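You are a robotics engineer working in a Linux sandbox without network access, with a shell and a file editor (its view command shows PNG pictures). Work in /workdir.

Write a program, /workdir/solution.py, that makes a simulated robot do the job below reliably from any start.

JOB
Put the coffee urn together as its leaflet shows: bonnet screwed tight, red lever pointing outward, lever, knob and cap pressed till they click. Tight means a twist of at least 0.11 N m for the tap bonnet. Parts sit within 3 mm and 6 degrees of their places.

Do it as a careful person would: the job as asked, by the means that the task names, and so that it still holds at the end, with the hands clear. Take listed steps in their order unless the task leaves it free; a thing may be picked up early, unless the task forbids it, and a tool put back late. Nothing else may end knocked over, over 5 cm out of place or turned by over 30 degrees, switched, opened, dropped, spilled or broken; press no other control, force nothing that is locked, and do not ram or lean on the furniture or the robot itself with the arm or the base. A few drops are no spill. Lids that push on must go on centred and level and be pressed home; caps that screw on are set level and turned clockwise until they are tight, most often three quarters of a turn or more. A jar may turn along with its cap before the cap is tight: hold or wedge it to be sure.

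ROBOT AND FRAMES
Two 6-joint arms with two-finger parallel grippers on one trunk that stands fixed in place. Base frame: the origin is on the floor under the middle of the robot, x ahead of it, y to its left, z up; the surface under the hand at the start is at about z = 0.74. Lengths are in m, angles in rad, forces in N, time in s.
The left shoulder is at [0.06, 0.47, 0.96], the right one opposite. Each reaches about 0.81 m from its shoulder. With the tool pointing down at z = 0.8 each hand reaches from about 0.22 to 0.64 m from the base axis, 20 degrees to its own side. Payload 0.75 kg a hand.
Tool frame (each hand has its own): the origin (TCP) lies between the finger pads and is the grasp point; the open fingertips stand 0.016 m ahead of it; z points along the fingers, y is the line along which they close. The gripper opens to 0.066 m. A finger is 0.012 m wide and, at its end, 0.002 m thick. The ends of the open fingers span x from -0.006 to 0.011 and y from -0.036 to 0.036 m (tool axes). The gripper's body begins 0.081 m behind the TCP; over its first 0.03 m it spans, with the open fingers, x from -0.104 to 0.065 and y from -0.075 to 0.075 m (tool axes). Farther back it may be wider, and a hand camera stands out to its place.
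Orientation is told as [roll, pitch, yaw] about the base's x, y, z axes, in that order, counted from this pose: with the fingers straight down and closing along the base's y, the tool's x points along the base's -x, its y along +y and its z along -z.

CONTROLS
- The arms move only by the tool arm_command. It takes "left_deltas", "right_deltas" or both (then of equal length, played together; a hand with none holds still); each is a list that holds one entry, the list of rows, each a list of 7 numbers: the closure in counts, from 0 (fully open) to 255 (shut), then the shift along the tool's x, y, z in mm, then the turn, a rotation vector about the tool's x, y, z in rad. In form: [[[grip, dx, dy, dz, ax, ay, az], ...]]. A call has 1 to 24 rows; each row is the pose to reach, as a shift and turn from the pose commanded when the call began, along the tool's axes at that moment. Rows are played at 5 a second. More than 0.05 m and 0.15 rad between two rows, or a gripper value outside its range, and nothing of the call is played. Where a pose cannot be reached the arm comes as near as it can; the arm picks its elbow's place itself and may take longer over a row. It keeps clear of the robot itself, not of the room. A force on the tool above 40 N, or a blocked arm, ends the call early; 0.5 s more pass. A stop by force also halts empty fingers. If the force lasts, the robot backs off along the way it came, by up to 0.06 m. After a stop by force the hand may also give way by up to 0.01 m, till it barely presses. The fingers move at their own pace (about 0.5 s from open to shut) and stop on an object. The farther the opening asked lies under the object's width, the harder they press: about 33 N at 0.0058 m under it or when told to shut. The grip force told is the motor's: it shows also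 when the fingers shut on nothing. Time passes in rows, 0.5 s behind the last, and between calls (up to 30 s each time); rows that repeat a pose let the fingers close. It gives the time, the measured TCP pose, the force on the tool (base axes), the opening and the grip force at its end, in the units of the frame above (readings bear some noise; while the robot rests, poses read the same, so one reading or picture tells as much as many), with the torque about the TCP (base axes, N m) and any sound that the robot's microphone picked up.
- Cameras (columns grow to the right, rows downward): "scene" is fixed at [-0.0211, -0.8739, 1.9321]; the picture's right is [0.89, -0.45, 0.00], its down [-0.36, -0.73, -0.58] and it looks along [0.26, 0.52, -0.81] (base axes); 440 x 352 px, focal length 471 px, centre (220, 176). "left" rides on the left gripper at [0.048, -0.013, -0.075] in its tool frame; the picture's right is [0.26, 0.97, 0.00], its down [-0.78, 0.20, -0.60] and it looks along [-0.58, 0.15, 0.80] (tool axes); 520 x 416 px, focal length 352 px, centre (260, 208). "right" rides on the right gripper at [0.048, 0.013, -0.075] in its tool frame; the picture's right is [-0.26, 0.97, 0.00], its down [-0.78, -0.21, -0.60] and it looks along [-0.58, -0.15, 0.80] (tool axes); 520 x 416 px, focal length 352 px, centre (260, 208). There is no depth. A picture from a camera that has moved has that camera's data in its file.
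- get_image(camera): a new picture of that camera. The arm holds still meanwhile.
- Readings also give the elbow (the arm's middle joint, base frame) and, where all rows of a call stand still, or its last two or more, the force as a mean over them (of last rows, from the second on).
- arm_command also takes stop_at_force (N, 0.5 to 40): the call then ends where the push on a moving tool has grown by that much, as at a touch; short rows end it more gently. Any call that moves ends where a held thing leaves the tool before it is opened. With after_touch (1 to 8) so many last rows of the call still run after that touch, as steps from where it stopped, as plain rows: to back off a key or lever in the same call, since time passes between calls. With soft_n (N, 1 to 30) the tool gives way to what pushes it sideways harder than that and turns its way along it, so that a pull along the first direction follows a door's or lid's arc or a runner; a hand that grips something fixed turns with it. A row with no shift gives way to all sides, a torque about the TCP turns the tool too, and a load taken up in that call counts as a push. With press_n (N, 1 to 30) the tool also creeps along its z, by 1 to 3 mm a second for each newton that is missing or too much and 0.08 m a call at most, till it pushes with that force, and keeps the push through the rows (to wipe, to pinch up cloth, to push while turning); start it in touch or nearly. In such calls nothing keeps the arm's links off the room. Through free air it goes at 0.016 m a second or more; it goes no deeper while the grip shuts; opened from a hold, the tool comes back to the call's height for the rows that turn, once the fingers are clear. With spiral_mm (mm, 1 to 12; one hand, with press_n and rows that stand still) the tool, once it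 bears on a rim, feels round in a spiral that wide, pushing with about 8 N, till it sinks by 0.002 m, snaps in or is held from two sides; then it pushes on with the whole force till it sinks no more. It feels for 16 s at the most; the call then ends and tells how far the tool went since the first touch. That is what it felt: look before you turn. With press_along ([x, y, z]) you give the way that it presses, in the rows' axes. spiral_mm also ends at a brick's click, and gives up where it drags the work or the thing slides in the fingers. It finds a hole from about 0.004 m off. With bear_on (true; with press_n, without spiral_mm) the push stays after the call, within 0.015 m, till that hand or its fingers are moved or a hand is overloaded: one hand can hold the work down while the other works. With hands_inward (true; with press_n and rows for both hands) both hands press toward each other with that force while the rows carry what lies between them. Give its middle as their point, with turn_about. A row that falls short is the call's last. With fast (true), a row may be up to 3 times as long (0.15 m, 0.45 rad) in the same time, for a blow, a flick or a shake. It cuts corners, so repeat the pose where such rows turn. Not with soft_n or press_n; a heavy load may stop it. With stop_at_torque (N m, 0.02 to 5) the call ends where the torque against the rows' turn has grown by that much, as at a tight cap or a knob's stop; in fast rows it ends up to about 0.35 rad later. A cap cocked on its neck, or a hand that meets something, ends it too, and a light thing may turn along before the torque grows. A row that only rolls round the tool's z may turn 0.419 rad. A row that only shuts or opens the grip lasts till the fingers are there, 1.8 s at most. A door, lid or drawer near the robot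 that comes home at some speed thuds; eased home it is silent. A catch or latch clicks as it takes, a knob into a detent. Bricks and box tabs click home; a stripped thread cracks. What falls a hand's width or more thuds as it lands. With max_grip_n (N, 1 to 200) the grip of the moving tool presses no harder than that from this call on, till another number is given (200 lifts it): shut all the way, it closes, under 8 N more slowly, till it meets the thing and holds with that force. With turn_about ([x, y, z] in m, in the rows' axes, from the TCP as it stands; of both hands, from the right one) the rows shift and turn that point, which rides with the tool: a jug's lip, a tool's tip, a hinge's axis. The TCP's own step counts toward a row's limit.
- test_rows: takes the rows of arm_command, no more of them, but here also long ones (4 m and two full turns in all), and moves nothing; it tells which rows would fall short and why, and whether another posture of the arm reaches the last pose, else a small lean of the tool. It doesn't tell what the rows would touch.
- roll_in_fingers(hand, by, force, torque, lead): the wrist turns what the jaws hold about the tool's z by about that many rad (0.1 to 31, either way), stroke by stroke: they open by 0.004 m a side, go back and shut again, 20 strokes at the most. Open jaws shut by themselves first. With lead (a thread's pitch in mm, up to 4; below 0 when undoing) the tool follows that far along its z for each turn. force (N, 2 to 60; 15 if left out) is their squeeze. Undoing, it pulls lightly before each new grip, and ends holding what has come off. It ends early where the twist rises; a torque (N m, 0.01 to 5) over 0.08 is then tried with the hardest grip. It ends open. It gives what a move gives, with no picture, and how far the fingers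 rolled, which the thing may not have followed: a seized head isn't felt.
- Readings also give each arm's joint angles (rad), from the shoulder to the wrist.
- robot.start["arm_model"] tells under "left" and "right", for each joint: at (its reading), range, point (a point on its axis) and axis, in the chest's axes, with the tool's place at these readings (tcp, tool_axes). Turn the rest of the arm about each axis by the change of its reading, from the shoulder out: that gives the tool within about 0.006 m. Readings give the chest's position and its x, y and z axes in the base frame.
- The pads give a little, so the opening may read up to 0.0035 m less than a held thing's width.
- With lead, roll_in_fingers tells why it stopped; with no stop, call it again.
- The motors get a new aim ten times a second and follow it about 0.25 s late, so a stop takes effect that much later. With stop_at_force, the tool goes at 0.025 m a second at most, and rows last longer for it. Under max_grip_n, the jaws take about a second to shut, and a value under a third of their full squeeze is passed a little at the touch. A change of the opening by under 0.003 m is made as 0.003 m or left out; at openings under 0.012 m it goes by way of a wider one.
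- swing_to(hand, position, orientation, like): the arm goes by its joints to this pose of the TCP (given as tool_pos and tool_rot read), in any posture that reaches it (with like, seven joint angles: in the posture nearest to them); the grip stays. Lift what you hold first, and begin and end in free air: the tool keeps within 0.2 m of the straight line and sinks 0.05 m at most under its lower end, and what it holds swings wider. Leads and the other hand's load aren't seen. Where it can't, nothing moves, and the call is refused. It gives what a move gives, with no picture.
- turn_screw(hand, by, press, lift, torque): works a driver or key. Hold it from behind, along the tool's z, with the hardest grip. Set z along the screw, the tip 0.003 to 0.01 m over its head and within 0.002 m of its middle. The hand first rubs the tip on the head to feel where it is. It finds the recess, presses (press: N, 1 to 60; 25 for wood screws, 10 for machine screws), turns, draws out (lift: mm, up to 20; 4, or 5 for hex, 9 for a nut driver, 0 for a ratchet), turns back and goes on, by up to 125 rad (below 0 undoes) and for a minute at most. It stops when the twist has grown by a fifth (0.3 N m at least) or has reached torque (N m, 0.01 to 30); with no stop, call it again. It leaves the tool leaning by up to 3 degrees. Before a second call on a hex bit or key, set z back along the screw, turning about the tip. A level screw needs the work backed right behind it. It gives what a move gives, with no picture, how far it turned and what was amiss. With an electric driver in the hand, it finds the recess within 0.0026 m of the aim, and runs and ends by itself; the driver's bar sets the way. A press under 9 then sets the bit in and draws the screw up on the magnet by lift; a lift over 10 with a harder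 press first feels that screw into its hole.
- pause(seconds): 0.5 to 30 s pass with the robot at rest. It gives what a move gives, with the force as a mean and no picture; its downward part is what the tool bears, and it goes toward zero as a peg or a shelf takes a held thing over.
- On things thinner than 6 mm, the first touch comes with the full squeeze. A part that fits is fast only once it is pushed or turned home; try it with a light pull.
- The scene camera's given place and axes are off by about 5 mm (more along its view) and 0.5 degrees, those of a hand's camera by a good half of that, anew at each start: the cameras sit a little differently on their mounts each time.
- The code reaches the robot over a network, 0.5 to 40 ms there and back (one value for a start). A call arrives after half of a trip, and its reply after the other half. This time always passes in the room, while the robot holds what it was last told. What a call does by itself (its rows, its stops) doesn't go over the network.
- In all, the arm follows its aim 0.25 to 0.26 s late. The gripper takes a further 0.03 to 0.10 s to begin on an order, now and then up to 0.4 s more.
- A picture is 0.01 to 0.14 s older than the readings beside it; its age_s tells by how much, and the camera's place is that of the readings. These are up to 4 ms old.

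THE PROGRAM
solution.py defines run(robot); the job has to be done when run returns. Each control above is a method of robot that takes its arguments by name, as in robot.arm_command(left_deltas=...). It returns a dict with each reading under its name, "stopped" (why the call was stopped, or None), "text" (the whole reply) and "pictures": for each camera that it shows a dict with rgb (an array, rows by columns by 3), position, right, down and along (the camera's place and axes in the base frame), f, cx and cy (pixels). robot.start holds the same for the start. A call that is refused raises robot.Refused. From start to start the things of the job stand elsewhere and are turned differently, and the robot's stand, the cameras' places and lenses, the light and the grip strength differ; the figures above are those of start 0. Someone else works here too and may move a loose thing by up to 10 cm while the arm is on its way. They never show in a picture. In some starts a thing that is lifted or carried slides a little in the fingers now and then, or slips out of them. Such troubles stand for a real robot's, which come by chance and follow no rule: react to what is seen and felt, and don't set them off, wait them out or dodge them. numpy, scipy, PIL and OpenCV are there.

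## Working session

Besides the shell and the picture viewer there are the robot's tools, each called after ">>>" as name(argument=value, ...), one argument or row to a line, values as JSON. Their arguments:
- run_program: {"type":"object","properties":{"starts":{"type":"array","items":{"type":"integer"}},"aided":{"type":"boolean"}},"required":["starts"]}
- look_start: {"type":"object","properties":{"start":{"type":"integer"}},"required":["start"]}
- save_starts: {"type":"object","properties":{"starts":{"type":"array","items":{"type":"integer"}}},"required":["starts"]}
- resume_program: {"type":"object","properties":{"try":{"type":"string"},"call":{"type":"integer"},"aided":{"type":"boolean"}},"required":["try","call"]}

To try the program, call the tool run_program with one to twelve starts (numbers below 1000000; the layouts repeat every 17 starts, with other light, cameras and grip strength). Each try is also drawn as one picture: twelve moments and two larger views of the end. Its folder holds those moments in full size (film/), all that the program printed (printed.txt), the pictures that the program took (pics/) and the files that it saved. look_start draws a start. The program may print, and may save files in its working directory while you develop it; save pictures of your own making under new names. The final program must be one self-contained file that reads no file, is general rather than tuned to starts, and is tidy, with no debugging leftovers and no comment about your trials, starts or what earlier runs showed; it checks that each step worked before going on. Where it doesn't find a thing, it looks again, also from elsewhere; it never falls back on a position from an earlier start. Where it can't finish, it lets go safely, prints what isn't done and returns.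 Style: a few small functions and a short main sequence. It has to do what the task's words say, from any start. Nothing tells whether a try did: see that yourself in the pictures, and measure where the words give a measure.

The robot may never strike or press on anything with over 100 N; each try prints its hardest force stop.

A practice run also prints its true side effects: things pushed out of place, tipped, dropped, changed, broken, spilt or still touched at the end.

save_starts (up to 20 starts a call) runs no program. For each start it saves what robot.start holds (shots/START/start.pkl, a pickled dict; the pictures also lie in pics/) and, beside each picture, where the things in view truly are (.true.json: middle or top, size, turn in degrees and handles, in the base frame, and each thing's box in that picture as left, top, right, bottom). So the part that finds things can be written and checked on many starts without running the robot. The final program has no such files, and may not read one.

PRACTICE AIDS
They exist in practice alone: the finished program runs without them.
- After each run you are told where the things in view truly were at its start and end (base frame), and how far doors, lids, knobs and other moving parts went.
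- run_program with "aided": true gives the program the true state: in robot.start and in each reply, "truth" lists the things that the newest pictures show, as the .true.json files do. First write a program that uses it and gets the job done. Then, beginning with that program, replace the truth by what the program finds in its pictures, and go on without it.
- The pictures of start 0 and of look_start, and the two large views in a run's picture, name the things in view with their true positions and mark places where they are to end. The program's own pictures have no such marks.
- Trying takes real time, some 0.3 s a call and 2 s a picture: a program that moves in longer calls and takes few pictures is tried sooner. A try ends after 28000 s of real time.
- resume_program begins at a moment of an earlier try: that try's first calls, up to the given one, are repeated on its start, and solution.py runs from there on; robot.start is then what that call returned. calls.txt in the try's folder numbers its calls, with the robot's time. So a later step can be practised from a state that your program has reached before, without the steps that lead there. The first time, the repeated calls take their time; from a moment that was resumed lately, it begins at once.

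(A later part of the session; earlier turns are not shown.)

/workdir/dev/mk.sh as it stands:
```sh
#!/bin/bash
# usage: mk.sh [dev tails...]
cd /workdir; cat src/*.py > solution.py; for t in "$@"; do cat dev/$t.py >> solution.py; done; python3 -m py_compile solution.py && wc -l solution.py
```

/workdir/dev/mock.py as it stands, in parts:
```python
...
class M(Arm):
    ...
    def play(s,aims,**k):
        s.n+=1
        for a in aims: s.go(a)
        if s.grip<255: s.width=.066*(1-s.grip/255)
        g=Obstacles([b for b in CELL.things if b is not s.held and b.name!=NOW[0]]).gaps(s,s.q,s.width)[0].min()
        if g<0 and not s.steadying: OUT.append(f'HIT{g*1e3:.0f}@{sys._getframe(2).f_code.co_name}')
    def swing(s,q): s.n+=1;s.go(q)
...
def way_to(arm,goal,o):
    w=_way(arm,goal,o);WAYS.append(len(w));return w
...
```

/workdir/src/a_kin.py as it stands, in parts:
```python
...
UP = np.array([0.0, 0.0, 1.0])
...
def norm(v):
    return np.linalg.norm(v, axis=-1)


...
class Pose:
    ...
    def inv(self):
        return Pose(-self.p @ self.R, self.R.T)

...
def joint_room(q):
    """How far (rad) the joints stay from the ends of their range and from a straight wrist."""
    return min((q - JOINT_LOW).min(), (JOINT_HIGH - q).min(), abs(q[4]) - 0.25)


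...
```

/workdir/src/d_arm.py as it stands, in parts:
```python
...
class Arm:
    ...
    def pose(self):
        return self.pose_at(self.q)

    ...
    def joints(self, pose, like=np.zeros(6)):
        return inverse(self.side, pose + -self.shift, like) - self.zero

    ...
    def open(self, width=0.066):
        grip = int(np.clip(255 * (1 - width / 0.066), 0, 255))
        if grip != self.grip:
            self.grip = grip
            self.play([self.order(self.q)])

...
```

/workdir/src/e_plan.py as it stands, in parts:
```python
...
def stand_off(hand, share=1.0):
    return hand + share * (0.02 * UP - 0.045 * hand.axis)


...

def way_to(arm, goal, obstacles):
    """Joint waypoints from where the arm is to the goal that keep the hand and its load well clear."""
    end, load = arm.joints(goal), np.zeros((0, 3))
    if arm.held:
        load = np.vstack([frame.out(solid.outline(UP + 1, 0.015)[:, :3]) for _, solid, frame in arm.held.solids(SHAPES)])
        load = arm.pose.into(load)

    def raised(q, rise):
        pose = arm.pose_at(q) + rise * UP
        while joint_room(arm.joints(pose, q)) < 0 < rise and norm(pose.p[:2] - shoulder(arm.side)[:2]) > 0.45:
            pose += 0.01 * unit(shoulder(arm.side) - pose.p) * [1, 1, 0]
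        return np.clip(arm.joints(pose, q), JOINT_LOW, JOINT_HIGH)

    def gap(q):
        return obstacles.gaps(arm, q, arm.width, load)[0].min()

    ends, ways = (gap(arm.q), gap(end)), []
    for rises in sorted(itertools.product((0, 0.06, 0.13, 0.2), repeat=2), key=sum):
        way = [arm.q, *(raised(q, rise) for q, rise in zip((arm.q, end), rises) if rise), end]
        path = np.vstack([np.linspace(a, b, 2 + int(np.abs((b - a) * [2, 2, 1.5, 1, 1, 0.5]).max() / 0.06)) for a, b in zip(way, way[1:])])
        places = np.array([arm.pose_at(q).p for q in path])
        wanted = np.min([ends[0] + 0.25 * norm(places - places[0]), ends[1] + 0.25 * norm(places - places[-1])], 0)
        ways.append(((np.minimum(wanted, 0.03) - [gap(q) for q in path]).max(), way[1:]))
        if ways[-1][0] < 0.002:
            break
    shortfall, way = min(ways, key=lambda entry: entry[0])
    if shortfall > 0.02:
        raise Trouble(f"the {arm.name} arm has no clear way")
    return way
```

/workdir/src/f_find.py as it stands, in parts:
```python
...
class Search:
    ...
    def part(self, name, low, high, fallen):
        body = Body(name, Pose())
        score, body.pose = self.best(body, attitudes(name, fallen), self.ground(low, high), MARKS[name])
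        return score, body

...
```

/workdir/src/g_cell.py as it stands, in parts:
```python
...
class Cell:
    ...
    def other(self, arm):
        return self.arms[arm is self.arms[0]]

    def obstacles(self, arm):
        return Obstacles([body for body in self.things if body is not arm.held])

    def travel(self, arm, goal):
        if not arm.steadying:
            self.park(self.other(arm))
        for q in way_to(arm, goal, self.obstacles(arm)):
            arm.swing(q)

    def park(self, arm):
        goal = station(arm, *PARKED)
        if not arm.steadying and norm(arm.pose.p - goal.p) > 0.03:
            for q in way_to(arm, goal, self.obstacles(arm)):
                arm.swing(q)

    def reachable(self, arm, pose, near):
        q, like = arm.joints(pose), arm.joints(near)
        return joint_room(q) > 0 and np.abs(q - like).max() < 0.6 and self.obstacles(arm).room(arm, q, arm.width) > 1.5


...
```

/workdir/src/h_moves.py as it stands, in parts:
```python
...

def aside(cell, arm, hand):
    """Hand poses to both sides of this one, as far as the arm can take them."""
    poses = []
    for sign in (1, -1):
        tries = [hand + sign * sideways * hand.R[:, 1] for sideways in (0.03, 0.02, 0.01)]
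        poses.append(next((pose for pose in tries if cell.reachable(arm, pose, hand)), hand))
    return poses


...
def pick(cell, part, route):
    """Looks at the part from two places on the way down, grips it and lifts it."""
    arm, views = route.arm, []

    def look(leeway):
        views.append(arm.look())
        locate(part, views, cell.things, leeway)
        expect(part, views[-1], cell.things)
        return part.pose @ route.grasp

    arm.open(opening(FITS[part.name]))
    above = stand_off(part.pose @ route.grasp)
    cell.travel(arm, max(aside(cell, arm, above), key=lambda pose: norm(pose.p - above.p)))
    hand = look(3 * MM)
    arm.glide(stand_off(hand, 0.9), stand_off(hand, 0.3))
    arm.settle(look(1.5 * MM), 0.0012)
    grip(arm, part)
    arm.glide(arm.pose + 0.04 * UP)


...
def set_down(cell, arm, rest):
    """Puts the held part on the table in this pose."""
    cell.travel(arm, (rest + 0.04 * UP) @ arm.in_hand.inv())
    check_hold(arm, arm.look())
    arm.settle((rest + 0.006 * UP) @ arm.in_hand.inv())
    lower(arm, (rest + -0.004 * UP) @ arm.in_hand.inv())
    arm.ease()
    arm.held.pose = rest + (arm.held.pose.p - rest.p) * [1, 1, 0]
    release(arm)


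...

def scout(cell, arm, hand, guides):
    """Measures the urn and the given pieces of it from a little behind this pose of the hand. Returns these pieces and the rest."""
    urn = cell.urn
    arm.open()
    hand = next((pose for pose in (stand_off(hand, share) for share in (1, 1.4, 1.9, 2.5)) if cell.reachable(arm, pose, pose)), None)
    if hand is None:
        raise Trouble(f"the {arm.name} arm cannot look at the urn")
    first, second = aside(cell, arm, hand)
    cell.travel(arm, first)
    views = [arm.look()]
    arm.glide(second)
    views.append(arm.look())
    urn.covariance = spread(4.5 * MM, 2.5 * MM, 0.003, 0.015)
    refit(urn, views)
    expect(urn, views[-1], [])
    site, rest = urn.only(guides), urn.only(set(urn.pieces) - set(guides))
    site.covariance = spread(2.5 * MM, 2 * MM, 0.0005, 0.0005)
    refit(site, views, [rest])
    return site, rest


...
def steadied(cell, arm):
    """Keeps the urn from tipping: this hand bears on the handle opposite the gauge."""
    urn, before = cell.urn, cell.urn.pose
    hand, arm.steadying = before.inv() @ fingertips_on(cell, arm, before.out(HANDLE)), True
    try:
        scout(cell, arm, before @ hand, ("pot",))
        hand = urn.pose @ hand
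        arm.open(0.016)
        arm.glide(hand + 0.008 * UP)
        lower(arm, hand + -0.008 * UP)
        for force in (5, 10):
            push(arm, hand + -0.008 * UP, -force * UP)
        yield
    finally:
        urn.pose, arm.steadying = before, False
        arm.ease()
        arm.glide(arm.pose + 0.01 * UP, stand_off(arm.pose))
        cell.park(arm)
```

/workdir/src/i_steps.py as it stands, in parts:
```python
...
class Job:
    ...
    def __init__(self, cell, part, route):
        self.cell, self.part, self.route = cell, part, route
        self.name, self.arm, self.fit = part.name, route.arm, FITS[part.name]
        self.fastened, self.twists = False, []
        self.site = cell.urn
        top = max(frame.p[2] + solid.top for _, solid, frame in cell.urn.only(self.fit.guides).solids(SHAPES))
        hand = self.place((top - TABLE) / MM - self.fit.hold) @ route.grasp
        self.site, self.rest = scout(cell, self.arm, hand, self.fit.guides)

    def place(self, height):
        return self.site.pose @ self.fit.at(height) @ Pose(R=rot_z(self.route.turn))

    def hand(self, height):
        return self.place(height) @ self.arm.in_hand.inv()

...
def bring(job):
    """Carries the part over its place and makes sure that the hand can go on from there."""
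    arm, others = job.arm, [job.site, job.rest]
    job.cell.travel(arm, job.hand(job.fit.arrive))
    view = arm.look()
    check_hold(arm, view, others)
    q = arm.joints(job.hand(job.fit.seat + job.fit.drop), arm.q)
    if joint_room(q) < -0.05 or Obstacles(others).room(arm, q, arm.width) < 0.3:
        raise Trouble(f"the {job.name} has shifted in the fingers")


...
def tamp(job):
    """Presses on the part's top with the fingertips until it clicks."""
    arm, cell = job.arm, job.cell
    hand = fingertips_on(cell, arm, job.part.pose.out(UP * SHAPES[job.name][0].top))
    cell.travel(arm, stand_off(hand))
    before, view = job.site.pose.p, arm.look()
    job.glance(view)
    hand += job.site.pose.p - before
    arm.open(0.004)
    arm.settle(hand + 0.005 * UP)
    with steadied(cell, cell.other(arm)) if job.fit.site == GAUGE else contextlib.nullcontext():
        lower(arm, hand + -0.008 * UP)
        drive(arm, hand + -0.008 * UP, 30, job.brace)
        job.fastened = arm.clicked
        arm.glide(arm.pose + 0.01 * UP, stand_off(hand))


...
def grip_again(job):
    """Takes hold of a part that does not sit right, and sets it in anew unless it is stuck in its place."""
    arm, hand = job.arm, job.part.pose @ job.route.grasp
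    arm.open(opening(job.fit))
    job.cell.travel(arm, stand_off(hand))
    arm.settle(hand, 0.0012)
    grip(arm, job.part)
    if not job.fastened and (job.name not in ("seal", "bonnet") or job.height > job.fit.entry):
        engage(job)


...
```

```bash
cd /workdir; python3 - <<'EOF'
def sub(p,*pairs):
    s=open(p).read()
    for a,b in pairs:
        assert a in s,(p,a)
        s=s.replace(a,b)
    open(p,'w').write(s)
sub('src/e_plan.py',('''def way_to(arm, goal, obstacles):
    """Joint waypoints from where the arm is to the goal that keep the hand and its load well clear."""
    end, load = arm.joints(goal), np.zeros((0, 3))''','''def way_to(arm, end, obstacles):
    """Joint waypoints from where the arm is to the end that keep the hand and its load well clear."""
    load = np.zeros((0, 3))'''))
sub('src/g_cell.py',('''    def travel(self, arm, goal):
        if not arm.steadying:
            self.park(self.other(arm))
        for q in way_to(arm, goal, self.obstacles(arm)):''','''    def travel(self, arm, goal, posture):
        """Takes the hand to its goal, in a posture like the one in which it is going to work."""
        if not arm.steadying:
            self.park(self.other(arm))
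        for q in way_to(arm, arm.joints(goal, posture), self.obstacles(arm)):'''),
('for q in way_to(arm, goal, self.obstacles(arm)):','for q in way_to(arm, arm.joints(goal), self.obstacles(arm)):'),
('''    def reachable(self, arm, pose, near):
        q, like = arm.joints(pose), arm.joints(near)
        return joint_room(q) > 0 and np.abs(q - like).max() < 0.6 and''','''    def reachable(self, arm, pose, posture):
        q = arm.joints(pose, posture)
        return joint_room(q) > 0 and np.abs(q - posture).max() < 1.2 and'''))
sub('src/h_moves.py',('def aside(cell, arm, hand):','def aside(cell, arm, hand, posture):'),('cell.reachable(arm, pose, hand)), hand))','cell.reachable(arm, pose, posture)), hand))'),
('''    above = stand_off(part.pose @ route.grasp)
    cell.travel(arm, max(aside(cell, arm, above), key=lambda pose: norm(pose.p - above.p)))''','''    above, posture = stand_off(part.pose @ route.grasp), arm.joints(part.pose @ route.grasp)
    cell.travel(arm, max(aside(cell, arm, above, posture), key=lambda pose: norm(pose.p - above.p)), posture)'''),
('cell.travel(arm, (rest + 0.04 * UP) @ arm.in_hand.inv())','cell.travel(arm, (rest + 0.04 * UP) @ arm.in_hand.inv(), arm.joints(rest @ arm.in_hand.inv()))'),
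('def scout(cell, arm, hand, guides):','def scout(cell, arm, hand, posture, guides):'),
('cell.reachable(arm, pose, pose)), None)','cell.reachable(arm, pose, posture)), None)'),
('''aside(cell, arm, hand)
    cell.travel(arm, first)''','''aside(cell, arm, hand, posture)
    cell.travel(arm, first, posture)'''),
('scout(cell, arm, before @ hand, ("pot",))','scout(cell, arm, before @ hand, arm.joints(before @ hand), ("pot",))'))
sub('src/i_steps.py',('''        self.site = cell.urn
''','''        self.site = cell.urn
        self.posture = self.arm.joints(self.place(self.fit.seat + self.fit.drop) @ route.grasp)
'''),('scout(cell, self.arm, hand, self.fit.guides)','scout(cell, self.arm, hand, self.posture, self.fit.guides)'),
('job.cell.travel(arm, job.hand(job.fit.arrive))','job.cell.travel(arm, job.hand(job.fit.arrive), job.posture)'),
('''    cell.travel(arm, stand_off(hand))
''','''    cell.travel(arm, stand_off(hand), arm.joints(hand))
'''),('job.cell.travel(arm, stand_off(hand))','job.cell.travel(arm, stand_off(hand), job.posture)'))
EOF
cd dev; cat > sub.py <<'EOF'
def sub(p,*pairs):
    p='/workdir/'+p;s=open(p).read()
    for a,b in pairs:
        assert a in s,(p,a)
        s=s.replace(a,b)
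    open(p,'w').write(s)
EOF
sed -i "s/if g<0 and not s.steadying/if g<0 and sys._getframe(2).f_code.co_name not in ('steadied','lower','push','drive') and sys._getframe(1).f_code.co_name!='push'/" mock.py
(timeout 570 python3 mock.py 17 18 > /tmp/p1.txt 2>&1 &  timeout 570 python3 mock.py 22 29 > /tmp/p2.txt 2>&1; wait); cat /tmp/p1.txt /tmp/p2.txt | tail -30; cd ..; dev/mk.sh hooks tr
```

```text
0 plu:r10 spr:r20 bon:r20 lev:r-0* lev:r10 [r17 e1.4] sea:r20 [l26 e1.2] tub:r10 cap:r-0 [r17 e1.4] [l26 e1.2] pum:r30 bas:r20 spr:l40 lid:l40 kno:l40 [l52 e1.1] [97] [242, 91] 20s
1 plu:r10 spr:r20 bon:r20 lev:r10 [r17 e1.2] sea:r20 [l34 e1.2] tub:r10 cap:r10 [r17 e1.1] [l34 e1.2] pum:r40 bas:r30 spr:l50 lid:l50 kno:l50 [l52 e0.7] [94] [222, 87] 15s
5 plu:r20 spr:r20 bon:r30 lev:r40 [r26 e1.1] sea:r30 [l26 e1.3] tub:r20 cap:r20 [r26 e1.0] [l26 e1.3] pum:r50 bas:r10*(3.3) bas:l40 spr:l40 lid:l40 kno:l-40 [l43 e1.0] [97] [219, 108] 19s
12 plu:r40 spr:r40 bon:r20* bon:l20 lev:r10* lev:l-0 [l9 e1.4] sea:r30 [l26 e1.6] tub:r40 cap:r40 [r43 e0.9] [l26 e1.6] pum:r20* pum:l30 bas:r10* bas:l20 spr:l20 lid:l20 kno:l20 [l34 e1.1] [106] [155, 207] 31s
1725 solution.py
```

>>> run_program(
  starts=[34,35,38,46],
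  aided=true,
)

```text
start 34: the program ran to its end; ended at 843 s after 541 calls; force stops 0; side effects: none; picture: runs/018_start34/film.png
truly, at the start (base frame, m): coffee urn middle [0.494, -0.076, 0.827], turned -97.0 degrees; pump tube middle [0.371, -0.421, 0.817], turned 15.0 degrees; grounds basket middle [0.5, -0.32, 0.768], turned -90.0 degrees; water spreader middle [0.286, 0.265, 0.762], turned 107.0 degrees; urn lid middle [0.483, 0.267, 0.763], turned -113.0 degrees; tap plunger middle [0.406, -0.269, 0.777], turned -123.0 degrees; tap spring middle [0.521, -0.402, 0.752], turned -83.0 degrees; gauge seal middle [0.27, -0.444, 0.757], turned 33.0 degrees; gauge tube middle [0.455, -0.45, 0.805], turned -90.0 degrees; tap bonnet middle [0.301, -0.55, 0.757], turned -53.0 degrees; tap lever middle [0.274, -0.238, 0.754], turned 176.0 degrees; gauge cap middle [0.286, -0.401, 0.752], turned 6.0 degrees; parts tray middle [0.42, 0.265, 0.746], turned -90.0 degrees; parts tray middle [0.42, -0.365, 0.755], turned -90.0 degrees
truly, at the end (base frame, m): coffee urn middle [0.548, -0.11, 0.827], turned -98.0 degrees; pump tube middle [0.371, -0.421, 0.817], turned 15.0 degrees; grounds basket middle [0.5, -0.32, 0.768], turned -90.0 degrees; water spreader middle [0.286, 0.265, 0.762], turned 107.0 degrees; urn lid middle [0.483, 0.267, 0.763], turned -113.0 degrees; tap plunger middle [0.447, -0.071, 0.819], turned -109.0 degrees; gauge seal middle [0.27, -0.444, 0.757], turned 33.0 degrees; gauge tube middle [0.455, -0.45, 0.805], turned -90.0 degrees; sight knob middle [0.336, 0.423, 0.754], turned -78.0 degrees; tap bonnet middle [0.447, -0.07, 0.821], turned 75.0 degrees; tap lever middle [0.274, -0.238, 0.754], turned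 176.0 degrees; gauge cap middle [0.286, -0.401, 0.752], turned 6.0 degrees; parts tray middle [0.42, -0.365, 0.755], turned -90.0 degrees; parts tray middle [0.42, 0.265, 0.746], turned -90.0 degrees
plunger: the urn is not where it was | bonnet: the bonnet does not sit right | bonnet: the bonnet is not where it was | bonnet: there is no way to take the bonnet | bonnet: the bonnet is not where it was | bonnet: the bonnet is not where it was | Not done: bonnet, lever, seal, tube, cap, pump, basket, spreader, lid, knob. | END t842/843 23:42:38

start 35: the program ran to its end; ended at 920 s after 632 calls; force stops 0; side effects: none; picture: runs/018_start35/film.png
truly, at the start (base frame, m): coffee urn middle [0.543, -0.079, 0.827], turned -94.0 degrees; pump tube middle [0.47, -0.542, 0.813], turned 136.0 degrees; grounds basket middle [0.515, -0.353, 0.768], turned 70.0 degrees; water spreader middle [0.342, 0.244, 0.761], turned -86.0 degrees; urn lid middle [0.491, 0.321, 0.763], turned -86.0 degrees; tap plunger middle [0.248, -0.323, 0.773], turned -163.0 degrees; tap spring middle [0.323, -0.48, 0.752], turned 121.0 degrees; gauge seal middle [0.292, -0.335, 0.757], turned 41.0 degrees; gauge tube middle [0.455, -0.45, 0.805], turned -90.0 degrees; sight knob middle [0.331, 0.404, 0.758], turned -12.0 degrees; tap bonnet middle [0.35, -0.403, 0.761], turned -54.0 degrees; tap lever middle [0.284, -0.243, 0.754], turned -157.0 degrees; gauge cap middle [0.349, -0.314, 0.752], turned -73.0 degrees; parts tray middle [0.43, 0.302, 0.746], turned -86.0 degrees; parts tray middle [0.42, -0.365, 0.755], turned -90.0 degrees
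truly, at the end (base frame, m): coffee urn middle [0.542, -0.079, 0.827], turned -93.0 degrees; pump tube middle [0.47, -0.542, 0.813], turned 136.0 degrees; grounds basket middle [0.515, -0.353, 0.768], turned 70.0 degrees; water spreader middle [0.342, 0.244, 0.761], turned -86.0 degrees; urn lid middle [0.491, 0.321, 0.763], turned -86.0 degrees; gauge seal middle [0.564, -0.182, 0.807], turned -164.0 degrees; gauge tube middle [0.455, -0.45, 0.805], turned -90.0 degrees; sight knob middle [0.331, 0.404, 0.758], turned -12.0 degrees; tap bonnet middle [0.439, -0.048, 0.821], turned 56.0 degrees; tap lever middle [0.422, -0.048, 0.849], turned -92.0 degrees; gauge cap middle [0.349, -0.314, 0.752], turned -73.0 degrees; parts tray middle [0.42, -0.365, 0.755], turned -90.0 degrees; parts tray middle [0.43, 0.302, 0.746], turned -86.0 degrees
seal: the fingers missed the seal | seal: the seal was not found | seal: the seal was not found | seal: the seal was not found | seal: the seal was not found | Not done: seal, tube, cap, pump, basket, spreader, lid, knob. | END t919/920 23:43:44

start 38: the program ran to its end; ended at 1220 s after 903 calls; force stops 0; side effects: none; picture: runs/018_start38/film.png
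truly, at the start (base frame, m): coffee urn middle [0.509, 0.016, 0.827], turned -93.0 degrees; pump tube middle [0.39, -0.432, 0.813], turned -167.0 degrees; grounds basket middle [0.5, -0.22, 0.768], turned -90.0 degrees; water spreader middle [0.343, 0.399, 0.759], turned -162.0 degrees; urn lid middle [0.501, 0.441, 0.763], turned -80.0 degrees; tap plunger middle [0.368, -0.176, 0.777], turned -24.0 degrees; tap spring middle [0.319, -0.286, 0.752], turned 114.0 degrees; gauge seal middle [0.288, -0.345, 0.757], turned -71.0 degrees; gauge tube middle [0.455, -0.35, 0.805], turned -90.0 degrees; sight knob middle [0.294, 0.507, 0.758], turned -99.0 degrees; tap bonnet middle [0.295, -0.434, 0.757], turned 95.0 degrees; tap lever middle [0.263, -0.156, 0.754], turned -113.0 degrees; gauge cap middle [0.451, -0.459, 0.748], turned 180.0 degrees; parts tray middle [0.42, -0.265, 0.755], turned -90.0 degrees; parts tray middle [0.443, 0.415, 0.746], turned -80.0 degrees
truly, at the end (base frame, m): coffee urn middle [0.507, 0.014, 0.827], turned -92.0 degrees; pump tube middle [0.534, 0.038, 0.851], turned -29.0 degrees; water spreader middle [0.535, 0.038, 0.905], turned 64.0 degrees; urn lid middle [0.534, 0.04, 0.927], turned -51.0 degrees; gauge seal middle [0.53, -0.085, 0.8], turned 81.0 degrees; gauge tube middle [0.53, -0.085, 0.847], turned -11.0 degrees; sight knob middle [0.534, 0.04, 0.952], turned -49.0 degrees; gauge cap middle [0.53, -0.085, 0.904], turned 125.0 degrees; parts tray middle [0.443, 0.415, 0.746], turned -80.0 degrees; parts tray middle [0.42, -0.265, 0.755], turned -90.0 degrees
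cap: the cap is not where it was | cap: the cap is not where it was | cap: the cap is not where it was | cap: the cap is not where it was | The urn is assembled. | END t1217/1220 23:50:18

start 46: the program ran to its end; ended at 755 s after 478 calls; force stops 0; side effects: none; picture: runs/018_start46/film.png
truly, at the start (base frame, m): coffee urn middle [0.547, 0.093, 0.827], turned -89.0 degrees; pump tube middle [0.554, -0.34, 0.817], turned -73.0 degrees; grounds basket middle [0.5, -0.22, 0.768], turned -90.0 degrees; water spreader middle [0.295, 0.35, 0.762], turned 25.0 degrees; urn lid middle [0.494, 0.423, 0.763], turned -80.0 degrees; tap plunger middle [0.39, -0.185, 0.777], turned -90.0 degrees; tap spring middle [0.303, -0.308, 0.752], turned 45.0 degrees; gauge seal middle [0.596, -0.277, 0.753], turned 52.0 degrees; gauge tube middle [0.455, -0.35, 0.805], turned -90.0 degrees; sight knob middle [0.269, 0.517, 0.756], turned 117.0 degrees; tap bonnet middle [0.294, -0.374, 0.761], turned 111.0 degrees; tap lever middle [0.311, -0.187, 0.754], turned -90.0 degrees; gauge cap middle [0.475, -0.385, 0.752], turned 156.0 degrees; parts tray middle [0.42, -0.265, 0.755], turned -90.0 degrees; parts tray middle [0.435, 0.397, 0.746], turned -80.0 degrees
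truly, at the end (base frame, m): coffee urn middle [0.538, 0.09, 0.827], turned -76.0 degrees; pump tube middle [0.554, -0.34, 0.817], turned -73.0 degrees; grounds basket middle [0.499, -0.221, 0.768], turned -90.0 degrees; water spreader middle [0.295, 0.35, 0.762], turned 25.0 degrees; urn lid middle [0.494, 0.423, 0.763], turned -80.0 degrees; tap plunger middle [0.431, 0.089, 0.819], turned 32.0 degrees; gauge seal middle [0.596, -0.277, 0.753], turned 52.0 degrees; gauge tube middle [0.455, -0.351, 0.805], turned -90.0 degrees; sight knob middle [0.269, 0.517, 0.756], turned 117.0 degrees; tap bonnet middle [0.43, 0.089, 0.822], turned -22.0 degrees; tap lever middle [0.31, -0.189, 0.754], turned -90.0 degrees; gauge cap middle [0.475, -0.386, 0.752], turned 157.0 degrees; parts tray middle [0.435, 0.397, 0.746], turned -80.0 degrees; parts tray middle [0.419, -0.266, 0.755], turned -90.0 degrees
bonnet: the bonnet slipped out of the fingers | bonnet: the bonnet is not where it was | bonnet: the bonnet is not where it was | bonnet: the bonnet is not where it was | bonnet: the fingers missed the bonnet | Not done: bonnet, lever, seal, tube, cap, pump, basket, spreader, lid, knob. | END t754/755 23:40:56
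```

```bash
cd /workdir && ls && wc -l src/*.py dev/*.py && ls runs | tail -8
```

```text
__pycache__
dev
pics
runs
shots
solution.py
src
start0
view
   161 src/a_kin.py
   176 src/b_view.py
   232 src/c_model.py
   125 src/d_arm.py
   259 src/e_plan.py
   134 src/f_find.py
   122 src/g_cell.py
   172 src/h_moves.py
   196 src/i_steps.py
    35 src/j_main.py
   105 dev/ba.py
    19 dev/ba2.py
    38 dev/base.py
    10 dev/cr.py
     7 dev/crop.py
    10 dev/data.py
    39 dev/e1.py
    48 dev/e2.py
    27 dev/e3.py
    49 dev/e4.py
    30 dev/e5.py
    24 dev/e6.py
    30 dev/em.py
    24 dev/fing.py
    37 dev/fing2.py
    91 dev/geo.py
    48 dev/hooks.py
    14 dev/jumps.py
    29 dev/kin.py
    13 dev/lay.py
    14 dev/lens.py
    12 dev/lst.py
   104 dev/m1.py
    14 dev/m2.py
    69 dev/m3.py
    53 dev/mock.py
    52 dev/off.py
    24 dev/ortho.py
    21 dev/ov.py
    27 dev/rl.py
    19 dev/shapes0.py
    12 dev/sheet.py
    46 dev/shp.py
     6 dev/sub.py
    29 dev/sv.py
    16 dev/t10.py
    14 dev/t11.py
    11 dev/t12.py
    19 dev/t13.py
    20 dev/t14.py
    10 dev/t15.py
    17 dev/t16.py
    19 dev/t17.py
    16 dev/t18.py
     8 dev/t19.py
    12 dev/t2.py
    27 dev/t3.py
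    13 dev/t4.py
    22 dev/t5.py
    19 dev/t6.py
    19 dev/t7.py
     8 dev/t8.py
    15 dev/t9.py
    16 dev/t_cal.py
    65 dev/tr.py
    13 dev/upr.py
  3185 total
016_start29
016_start30
017_start25
017_start32
018_start34
018_start35
018_start38
018_start46
```

```bash
cd /workdir && cat src/h_moves.py src/i_steps.py src/j_main.py
```

```text
# ------------------------------------------------------------------- moves

def aside(cell, arm, hand, posture):
    """Hand poses to both sides of this one, as far as the arm can take them."""
    poses = []
    for sign in (1, -1):
        tries = [hand + sign * sideways * hand.R[:, 1] for sideways in (0.03, 0.02, 0.01)]
        poses.append(next((pose for pose in tries if cell.reachable(arm, pose, posture)), hand))
    return poses


def expect(body, view, others):
    if match(body, [view], others) < (0.22 if body.name in GLASS else 0.3):
        raise Trouble(f"the {body.name} is not where it was")


def grip(arm, part):
    fit = FITS[part.name]
    arm.close(fit.squeeze)
    if not 0.6 * fit.width < arm.width / MM < fit.width + 3:
        arm.open(opening(fit))
        raise Trouble(f"the fingers missed the {part.name}")
    arm.held, arm.in_hand = part, arm.pose.inv() @ part.pose
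    arm.in_hand.p[1] = 0


def release(arm):
    fit, arm.held = FITS[arm.held.name], None
    arm.open(opening(fit))
    arm.glide(stand_off(arm.pose))


def pick(cell, part, route):
    """Looks at the part from two places on the way down, grips it and lifts it."""
    arm, views = route.arm, []

    def look(leeway):
        views.append(arm.look())
        locate(part, views, cell.things, leeway)
        expect(part, views[-1], cell.things)
        return part.pose @ route.grasp

    arm.open(opening(FITS[part.name]))
    above, posture = stand_off(part.pose @ route.grasp), arm.joints(part.pose @ route.grasp)
    cell.travel(arm, max(aside(cell, arm, above, posture), key=lambda pose: norm(pose.p - above.p)), posture)
    hand = look(3 * MM)
    arm.glide(stand_off(hand, 0.9), stand_off(hand, 0.3))
    arm.settle(look(1.5 * MM), 0.0012)
    grip(arm, part)
    arm.glide(arm.pose + 0.04 * UP)


def check_hold(arm, view, others=()):
    """Finds how the held part sits between the fingers, where it may have slid or swung."""
    part, tool = arm.held, arm.pose
    across, closing, along = tool.R.T
    swing = np.r_[np.cross(closing, part.pose.p - tool.out(FINGERTIP - [0, 0, 0.004])), closing]
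    narrow = spread(0.4 * MM, MM, 0.005, 0.05) + scatter(0.015 * swing, np.r_[MM * closing, 0, 0, 0])
    wide = narrow + scatter(0.08 * swing, np.r_[3 * MM * across, 0, 0, 0], np.r_[3 * MM * along, 0, 0, 0])
    refit_either(part, [view], others, narrow, wide)
    arm.in_hand = tool.inv() @ part.pose


def scatter(*twists):
    return sum(np.outer(twist, twist) for twist in twists)


def lower(arm, goal, step=0.003):
    """Lowers the hand toward its goal until something stops it."""
    heights = [arm.pose.p[2] - goal.p[2]]
    while heights[-1] > 0.001 and (len(heights) < 3 or heights[-3] - heights[-1] > 0.5 * step):
        arm.glide(goal + max(heights[-1] - step, 0) * UP)
        heights.append(arm.pose.p[2] - goal.p[2])


def push(arm, goal, force):
    """Bears down with this force at the fingertips, keeping the hand above its goal."""
    hand = goal + max(arm.pose.p[2] - goal.p[2], 0) * UP
    q = arm.joints(hand, arm.q)
    aim = arm.order(q, arm.joints(hand + -0.003 * UP, q) - q, np.r_[force, np.cross(hand.R @ FINGERTIP, force)])
    arm.play([(arm.aim + aim) / 2, aim, aim])


def drive(arm, goal, most, brace=np.zeros(3)):
    """Pushes toward the goal, harder while nothing gives, until a click or the force `most`. Hard pushes lean along `brace`."""
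    force, correction = 3.0, np.zeros(3)
    for _ in range(40):
        if arm.clicked or arm.reply["stopped"] or arm.pose.p[2] < goal.p[2] + 0.001:
            break
        before = arm.pose.p[2]
        push(arm, goal + correction, -force * UP + 0.45 * max(force - 8, 0) * brace)
        gained = (before - arm.pose.p[2]) / MM
        if force >= most and gained < 0.7:
            break
        force = np.clip(force + 3 - gained, 2, most)
        correction = 0.7 * correction + 0.5 * (goal.p - arm.pose.p) * [1, 1, 0]
    arm.ease()


def set_down(cell, arm, rest):
    """Puts the held part on the table in this pose."""
    cell.travel(arm, (rest + 0.04 * UP) @ arm.in_hand.inv(), arm.joints(rest @ arm.in_hand.inv()))
    check_hold(arm, arm.look())
    arm.settle((rest + 0.006 * UP) @ arm.in_hand.inv())
    lower(arm, (rest + -0.004 * UP) @ arm.in_hand.inv())
    arm.ease()
    arm.held.pose = rest + (arm.held.pose.p - rest.p) * [1, 1, 0]
    release(arm)


def set_aside(cell, arm):
    """Stands the held part on the handiest free spot."""
    part, obstacles = arm.held, cell.obstacles(arm)
    spots = free_spots(part.name, cell.urn, [body for body in cell.things if body is not part])
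    rests = [standing(part.name, yaw) + spot for spot in spots for yaw in HEADINGS]
    set_down(cell, arm, min(rests, key=lambda rest: strain(arm, [rest @ arm.in_hand.inv()], arm.width + 0.016, obstacles)))


def scout(cell, arm, hand, posture, guides):
    """Measures the urn and the given pieces of it from a little behind this pose of the hand. Returns these pieces and the rest."""
    urn = cell.urn
    arm.open()
    hand = next((pose for pose in (stand_off(hand, share) for share in (1, 1.4, 1.9, 2.5)) if cell.reachable(arm, pose, posture)), None)
    if hand is None:
        raise Trouble(f"the {arm.name} arm cannot look at the urn")
    first, second = aside(cell, arm, hand, posture)
    cell.travel(arm, first, posture)
    views = [arm.look()]
    arm.glide(second)
    views.append(arm.look())
    urn.covariance = spread(4.5 * MM, 2.5 * MM, 0.003, 0.015)
    refit(urn, views)
    expect(urn, views[-1], [])
    site, rest = urn.only(guides), urn.only(set(urn.pieces) - set(guides))
    site.covariance = spread(2.5 * MM, 2 * MM, 0.0005, 0.0005)
    refit(site, views, [rest])
    return site, rest


def fingertips_on(cell, arm, point):
    """The handiest pose for bearing down on a point with the fingertips."""
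    obstacles = cell.obstacles(arm)

    def cost(hand):
        stretched = np.exp((JOINT_LOW[2] - arm.joints(hand)[2]) / 0.3)
        return strain(arm, [hand + 0.004 * UP, stand_off(hand)], 0.016, obstacles) + 2 * (hand.lean - np.pi)**2 + 5 * stretched

    hands = [hand_pose(point, heading, tilt) @ Pose((-0.007, 0, -0.016)) for heading in HEADINGS for tilt in np.arange(0.15, 1, 0.15)]
    return min(hands, key=cost)


@contextlib.contextmanager
def steadied(cell, arm):
    """Keeps the urn from tipping: this hand bears on the handle opposite the gauge."""
    urn, before = cell.urn, cell.urn.pose
    hand, arm.steadying = before.inv() @ fingertips_on(cell, arm, before.out(HANDLE)), True
    try:
        scout(cell, arm, before @ hand, arm.joints(before @ hand), ("pot",))
        hand = urn.pose @ hand
        arm.open(0.016)
        arm.glide(hand + 0.008 * UP)
        lower(arm, hand + -0.008 * UP)
        for force in (5, 10):
            push(arm, hand + -0.008 * UP, -force * UP)
        yield
    finally:
        urn.pose, arm.steadying = before, False
        arm.ease()
        arm.glide(arm.pose + 0.01 * UP, stand_off(arm.pose))
        cell.park(arm)


# ------------------------------------------------------------------- steps

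class Job:
    """A part on its way to its place, which is measured by the arm that takes it there."""

    def __init__(self, cell, part, route):
        self.cell, self.part, self.route = cell, part, route
        self.name, self.arm, self.fit = part.name, route.arm, FITS[part.name]
        self.fastened, self.twists = False, []
        self.site = cell.urn
        self.posture = self.arm.joints(self.place(self.fit.seat + self.fit.drop) @ route.grasp)
        top = max(frame.p[2] + solid.top for _, solid, frame in cell.urn.only(self.fit.guides).solids(SHAPES))
        hand = self.place((top - TABLE) / MM - self.fit.hold) @ route.grasp
        self.site, self.rest = scout(cell, self.arm, hand, self.posture, self.fit.guides)

    def place(self, height):
        return self.site.pose @ self.fit.at(height) @ Pose(R=rot_z(self.route.turn))

    def hand(self, height):
        return self.place(height) @ self.arm.in_hand.inv()

    @property
    def height(self):
        return self.site.pose.into(self.part.pose.p)[2] / MM

    @property
    def deepest(self):
        return self.hand(self.fit.seat + self.fit.drop - 4)

    @property
    def brace(self):
        """A push on the tap leans toward the pot, so that the urn stays on its feet."""
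        return -self.site.pose.R[:, 0] * (self.fit.site == TAP)

    def glance(self, view):
        self.site.covariance = spread(1.2 * MM, 0.8 * MM, 0.0005, 0.0005)
        refit(self.site, [view], [self.rest, self.part])


def bring(job):
    """Carries the part over its place and makes sure that the hand can go on from there."""
    arm, others = job.arm, [job.site, job.rest]
    job.cell.travel(arm, job.hand(job.fit.arrive), job.posture)
    view = arm.look()
    check_hold(arm, view, others)
    q = arm.joints(job.hand(job.fit.seat + job.fit.drop), arm.q)
    if joint_room(q) < -0.05 or Obstacles(others).room(arm, q, arm.width) < 0.3:
        raise Trouble(f"the {job.name} has shifted in the fingers")


def engage(job):
    """Lowers the part into its place. Where it catches, the hand looks again, then tries around that place."""
    arm, fit = job.arm, job.fit
    for attempt in range(8):
        arm.settle(job.hand(fit.entry + 6))
        if attempt < 2:
            view = arm.look()
            check_hold(arm, view, [job.site, job.rest])
            if fit.site != POT or job.name == "knob":
                job.glance(view)
            measured = job.site.pose
        else:
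            job.site.pose = measured + 0.0022 * rot_z(attempt * np.pi / 3)[:, 0]
        arm.settle(job.hand(fit.entry + 3))
        lower(arm, job.deepest)
        if job.height < fit.entry + (3 if job.name == "seal" else -3):
            return
    arm.glide(job.hand(fit.arrive))
    raise Trouble(f"the {job.name} does not go in")


def stroke(job, start, end, press):
    """Turns the hand about the part's axis. Returns the twist against it, from the motors' torque and the wrist's lag."""
    arm, middle, axis = job.arm, job.hand(max(job.height, job.fit.seat)), job.place(0).p
    q, aims = arm.q, []
    for angle in np.linspace(start, end, 9)[1:]:
        before, q = q, arm.joints(middle.turned(angle, axis), q)
        aims.append(arm.order(q, q - before, np.r_[-press * UP, 0, 0, 0]))
    arm.play(aims + aims[-1:] * 3)
    arm.check()
    lag = wrap(arm.pose.yaw - middle.yaw - end)
    return (arm.reply[f"{arm.name}_wrist_torque"][2] + JOINT_STIFFNESS[5] * lag) / 2


def screw(job):
    """Turns the bonnet clockwise, stroke by stroke, until twice running its twist is well over what was asked."""
    arm, start = job.arm, 0.0
    for _ in range(36):
        job.twists.append(stroke(job, start, -SCREW_STROKE, 5))
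        arm.ease()
        job.fastened = len(job.twists) > 4 and min(job.twists[-2:]) > np.median(job.twists[:12]) + 0.11
        if job.fastened:
            return
        arm.open(opening(job.fit))
        hand, start = job.hand(max(job.height, job.fit.seat)).turned(SCREW_STROKE, job.place(0).p), SCREW_STROKE
        stroke(job, -SCREW_STROKE, SCREW_STROKE, 0)
        arm.settle(hand, 0.0012)
        arm.close(job.fit.squeeze)


def push_home(job):
    arm, cell = job.arm, job.cell
    if job.name == "seal":
        with steadied(cell, cell.other(arm)):
            arm.close(20)
            drive(arm, job.deepest, job.fit.press)
    elif not job.fastened:
        drive(arm, job.deepest, job.fit.press, job.brace)
    job.fastened |= arm.clicked
    if arm.width > 0.003 and (job.fit.site == GAUGE or job.fit.keyed):
        arm.settle(job.hand(job.height), 0.0012)


def tamp(job):
    """Presses on the part's top with the fingertips until it clicks."""
    arm, cell = job.arm, job.cell
    hand = fingertips_on(cell, arm, job.part.pose.out(UP * SHAPES[job.name][0].top))
    cell.travel(arm, stand_off(hand), arm.joints(hand))
    before, view = job.site.pose.p, arm.look()
    job.glance(view)
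    hand += job.site.pose.p - before
    arm.open(0.004)
    arm.settle(hand + 0.005 * UP)
    with steadied(cell, cell.other(arm)) if job.fit.site == GAUGE else contextlib.nullcontext():
        lower(arm, hand + -0.008 * UP)
        drive(arm, hand + -0.008 * UP, 30, job.brace)
        job.fastened = arm.clicked
        arm.glide(arm.pose + 0.01 * UP, stand_off(hand))


def inspect(job):
    """Measures the part where it was left. Returns its largest error as a share of what the leaflet allows."""
    arm, part, fit = job.arm, job.part, job.fit
    arm.open()
    view, others = arm.look(), [job.site, job.rest]
    part.pose = job.place(fit.seat)
    job.glance(view)
    part.pose = job.place(fit.seat)
    refit_either(part, [view], others, spread(0.5 * MM, 2 * MM, 0.01, 0.08), spread(2 * MM, 6 * MM, 0.05, 0.1))
    expect(part, view, others)
    error = job.place(fit.seat).inv() @ part.pose
    return max(norm(error.p) / 0.003, max(error.lean, abs(error.yaw) * fit.keyed) / np.radians(6))


def grip_again(job):
    """Takes hold of a part that does not sit right, and sets it in anew unless it is stuck in its place."""
    arm, hand = job.arm, job.part.pose @ job.route.grasp
    arm.open(opening(job.fit))
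    job.cell.travel(arm, stand_off(hand), job.posture)
    arm.settle(hand, 0.0012)
    grip(arm, job.part)
    if not job.fastened and (job.name not in ("seal", "bonnet") or job.height > job.fit.entry):
        engage(job)


def secure(job):
    """Brings an engaged part home and lets go of it. Returns its error, which is endless while it is not fastened as it should be."""
    arm, job.arm.clicked = job.arm, False
    try:
        (screw if job.name == "bonnet" else push_home)(job)
    finally:
        if arm.held:
            release(arm)
    error = inspect(job)
    if job.name in CLICKING and not job.fastened and error < 2:
        tamp(job)
        error = inspect(job)
    return np.inf if job.name in (*CLICKING, "bonnet") and not job.fastened else error


def fit_part(cell, name):
    if name not in cell.bodies:
        raise Trouble(f"the {name} was not found")
    part = cell.bodies[name]
    for _ in range(4):
        route = plan(cell.arms, part, cell.urn, cell.things)
        if not route.spot:
            break
        pick(cell, part, route)
        set_down(cell, route.arm, route.spot @ Pose(R=rot_z(route.turn)))
    else:
        raise Trouble(f"the {name} cannot be brought into a good grip")
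    job = Job(cell, part, route)
    pick(cell, part, route)
    bring(job)
    engage(job)
    for attempt, allowed in enumerate((0.85, 1, 1)):
        if attempt:
            grip_again(job)
        if secure(job) < allowed:
            cell.pieces[name] = job.fit.at(job.fit.seat)
            del cell.bodies[name]
            return
    raise Trouble(f"the {name} does not sit right")


# -------------------------------------------------------------------- main

def clear_hands(cell):
    """Puts down what is still held and takes both arms out of the way."""
    for arm in cell.arms:
        arm.ease()
        if arm.held:
            set_aside(cell, arm)
        elif arm.pose.p[2] < TABLE + 0.25:
            arm.glide(stand_off(arm.pose))
        cell.park(arm)


def run(robot):
    cell, todo, troubles = Cell(robot), list(FITS), 0
    stocked = False
    while todo and troubles < 5:
        try:
            if not stocked:
                clear_hands(cell)
                take_stock(cell)
                stocked = True
            fit_part(cell, todo[0])
            todo.pop(0)
            troubles = 0
        except (Trouble, robot.Refused) as trouble:
            print(f"{todo[0]}: {trouble}")
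            stocked, troubles = False, troubles + 1
    try:
        clear_hands(cell)
    except (Trouble, robot.Refused) as trouble:
        print(trouble)
    print(f"Not done: {', '.join(todo)}." if todo else "The urn is assembled.")
```

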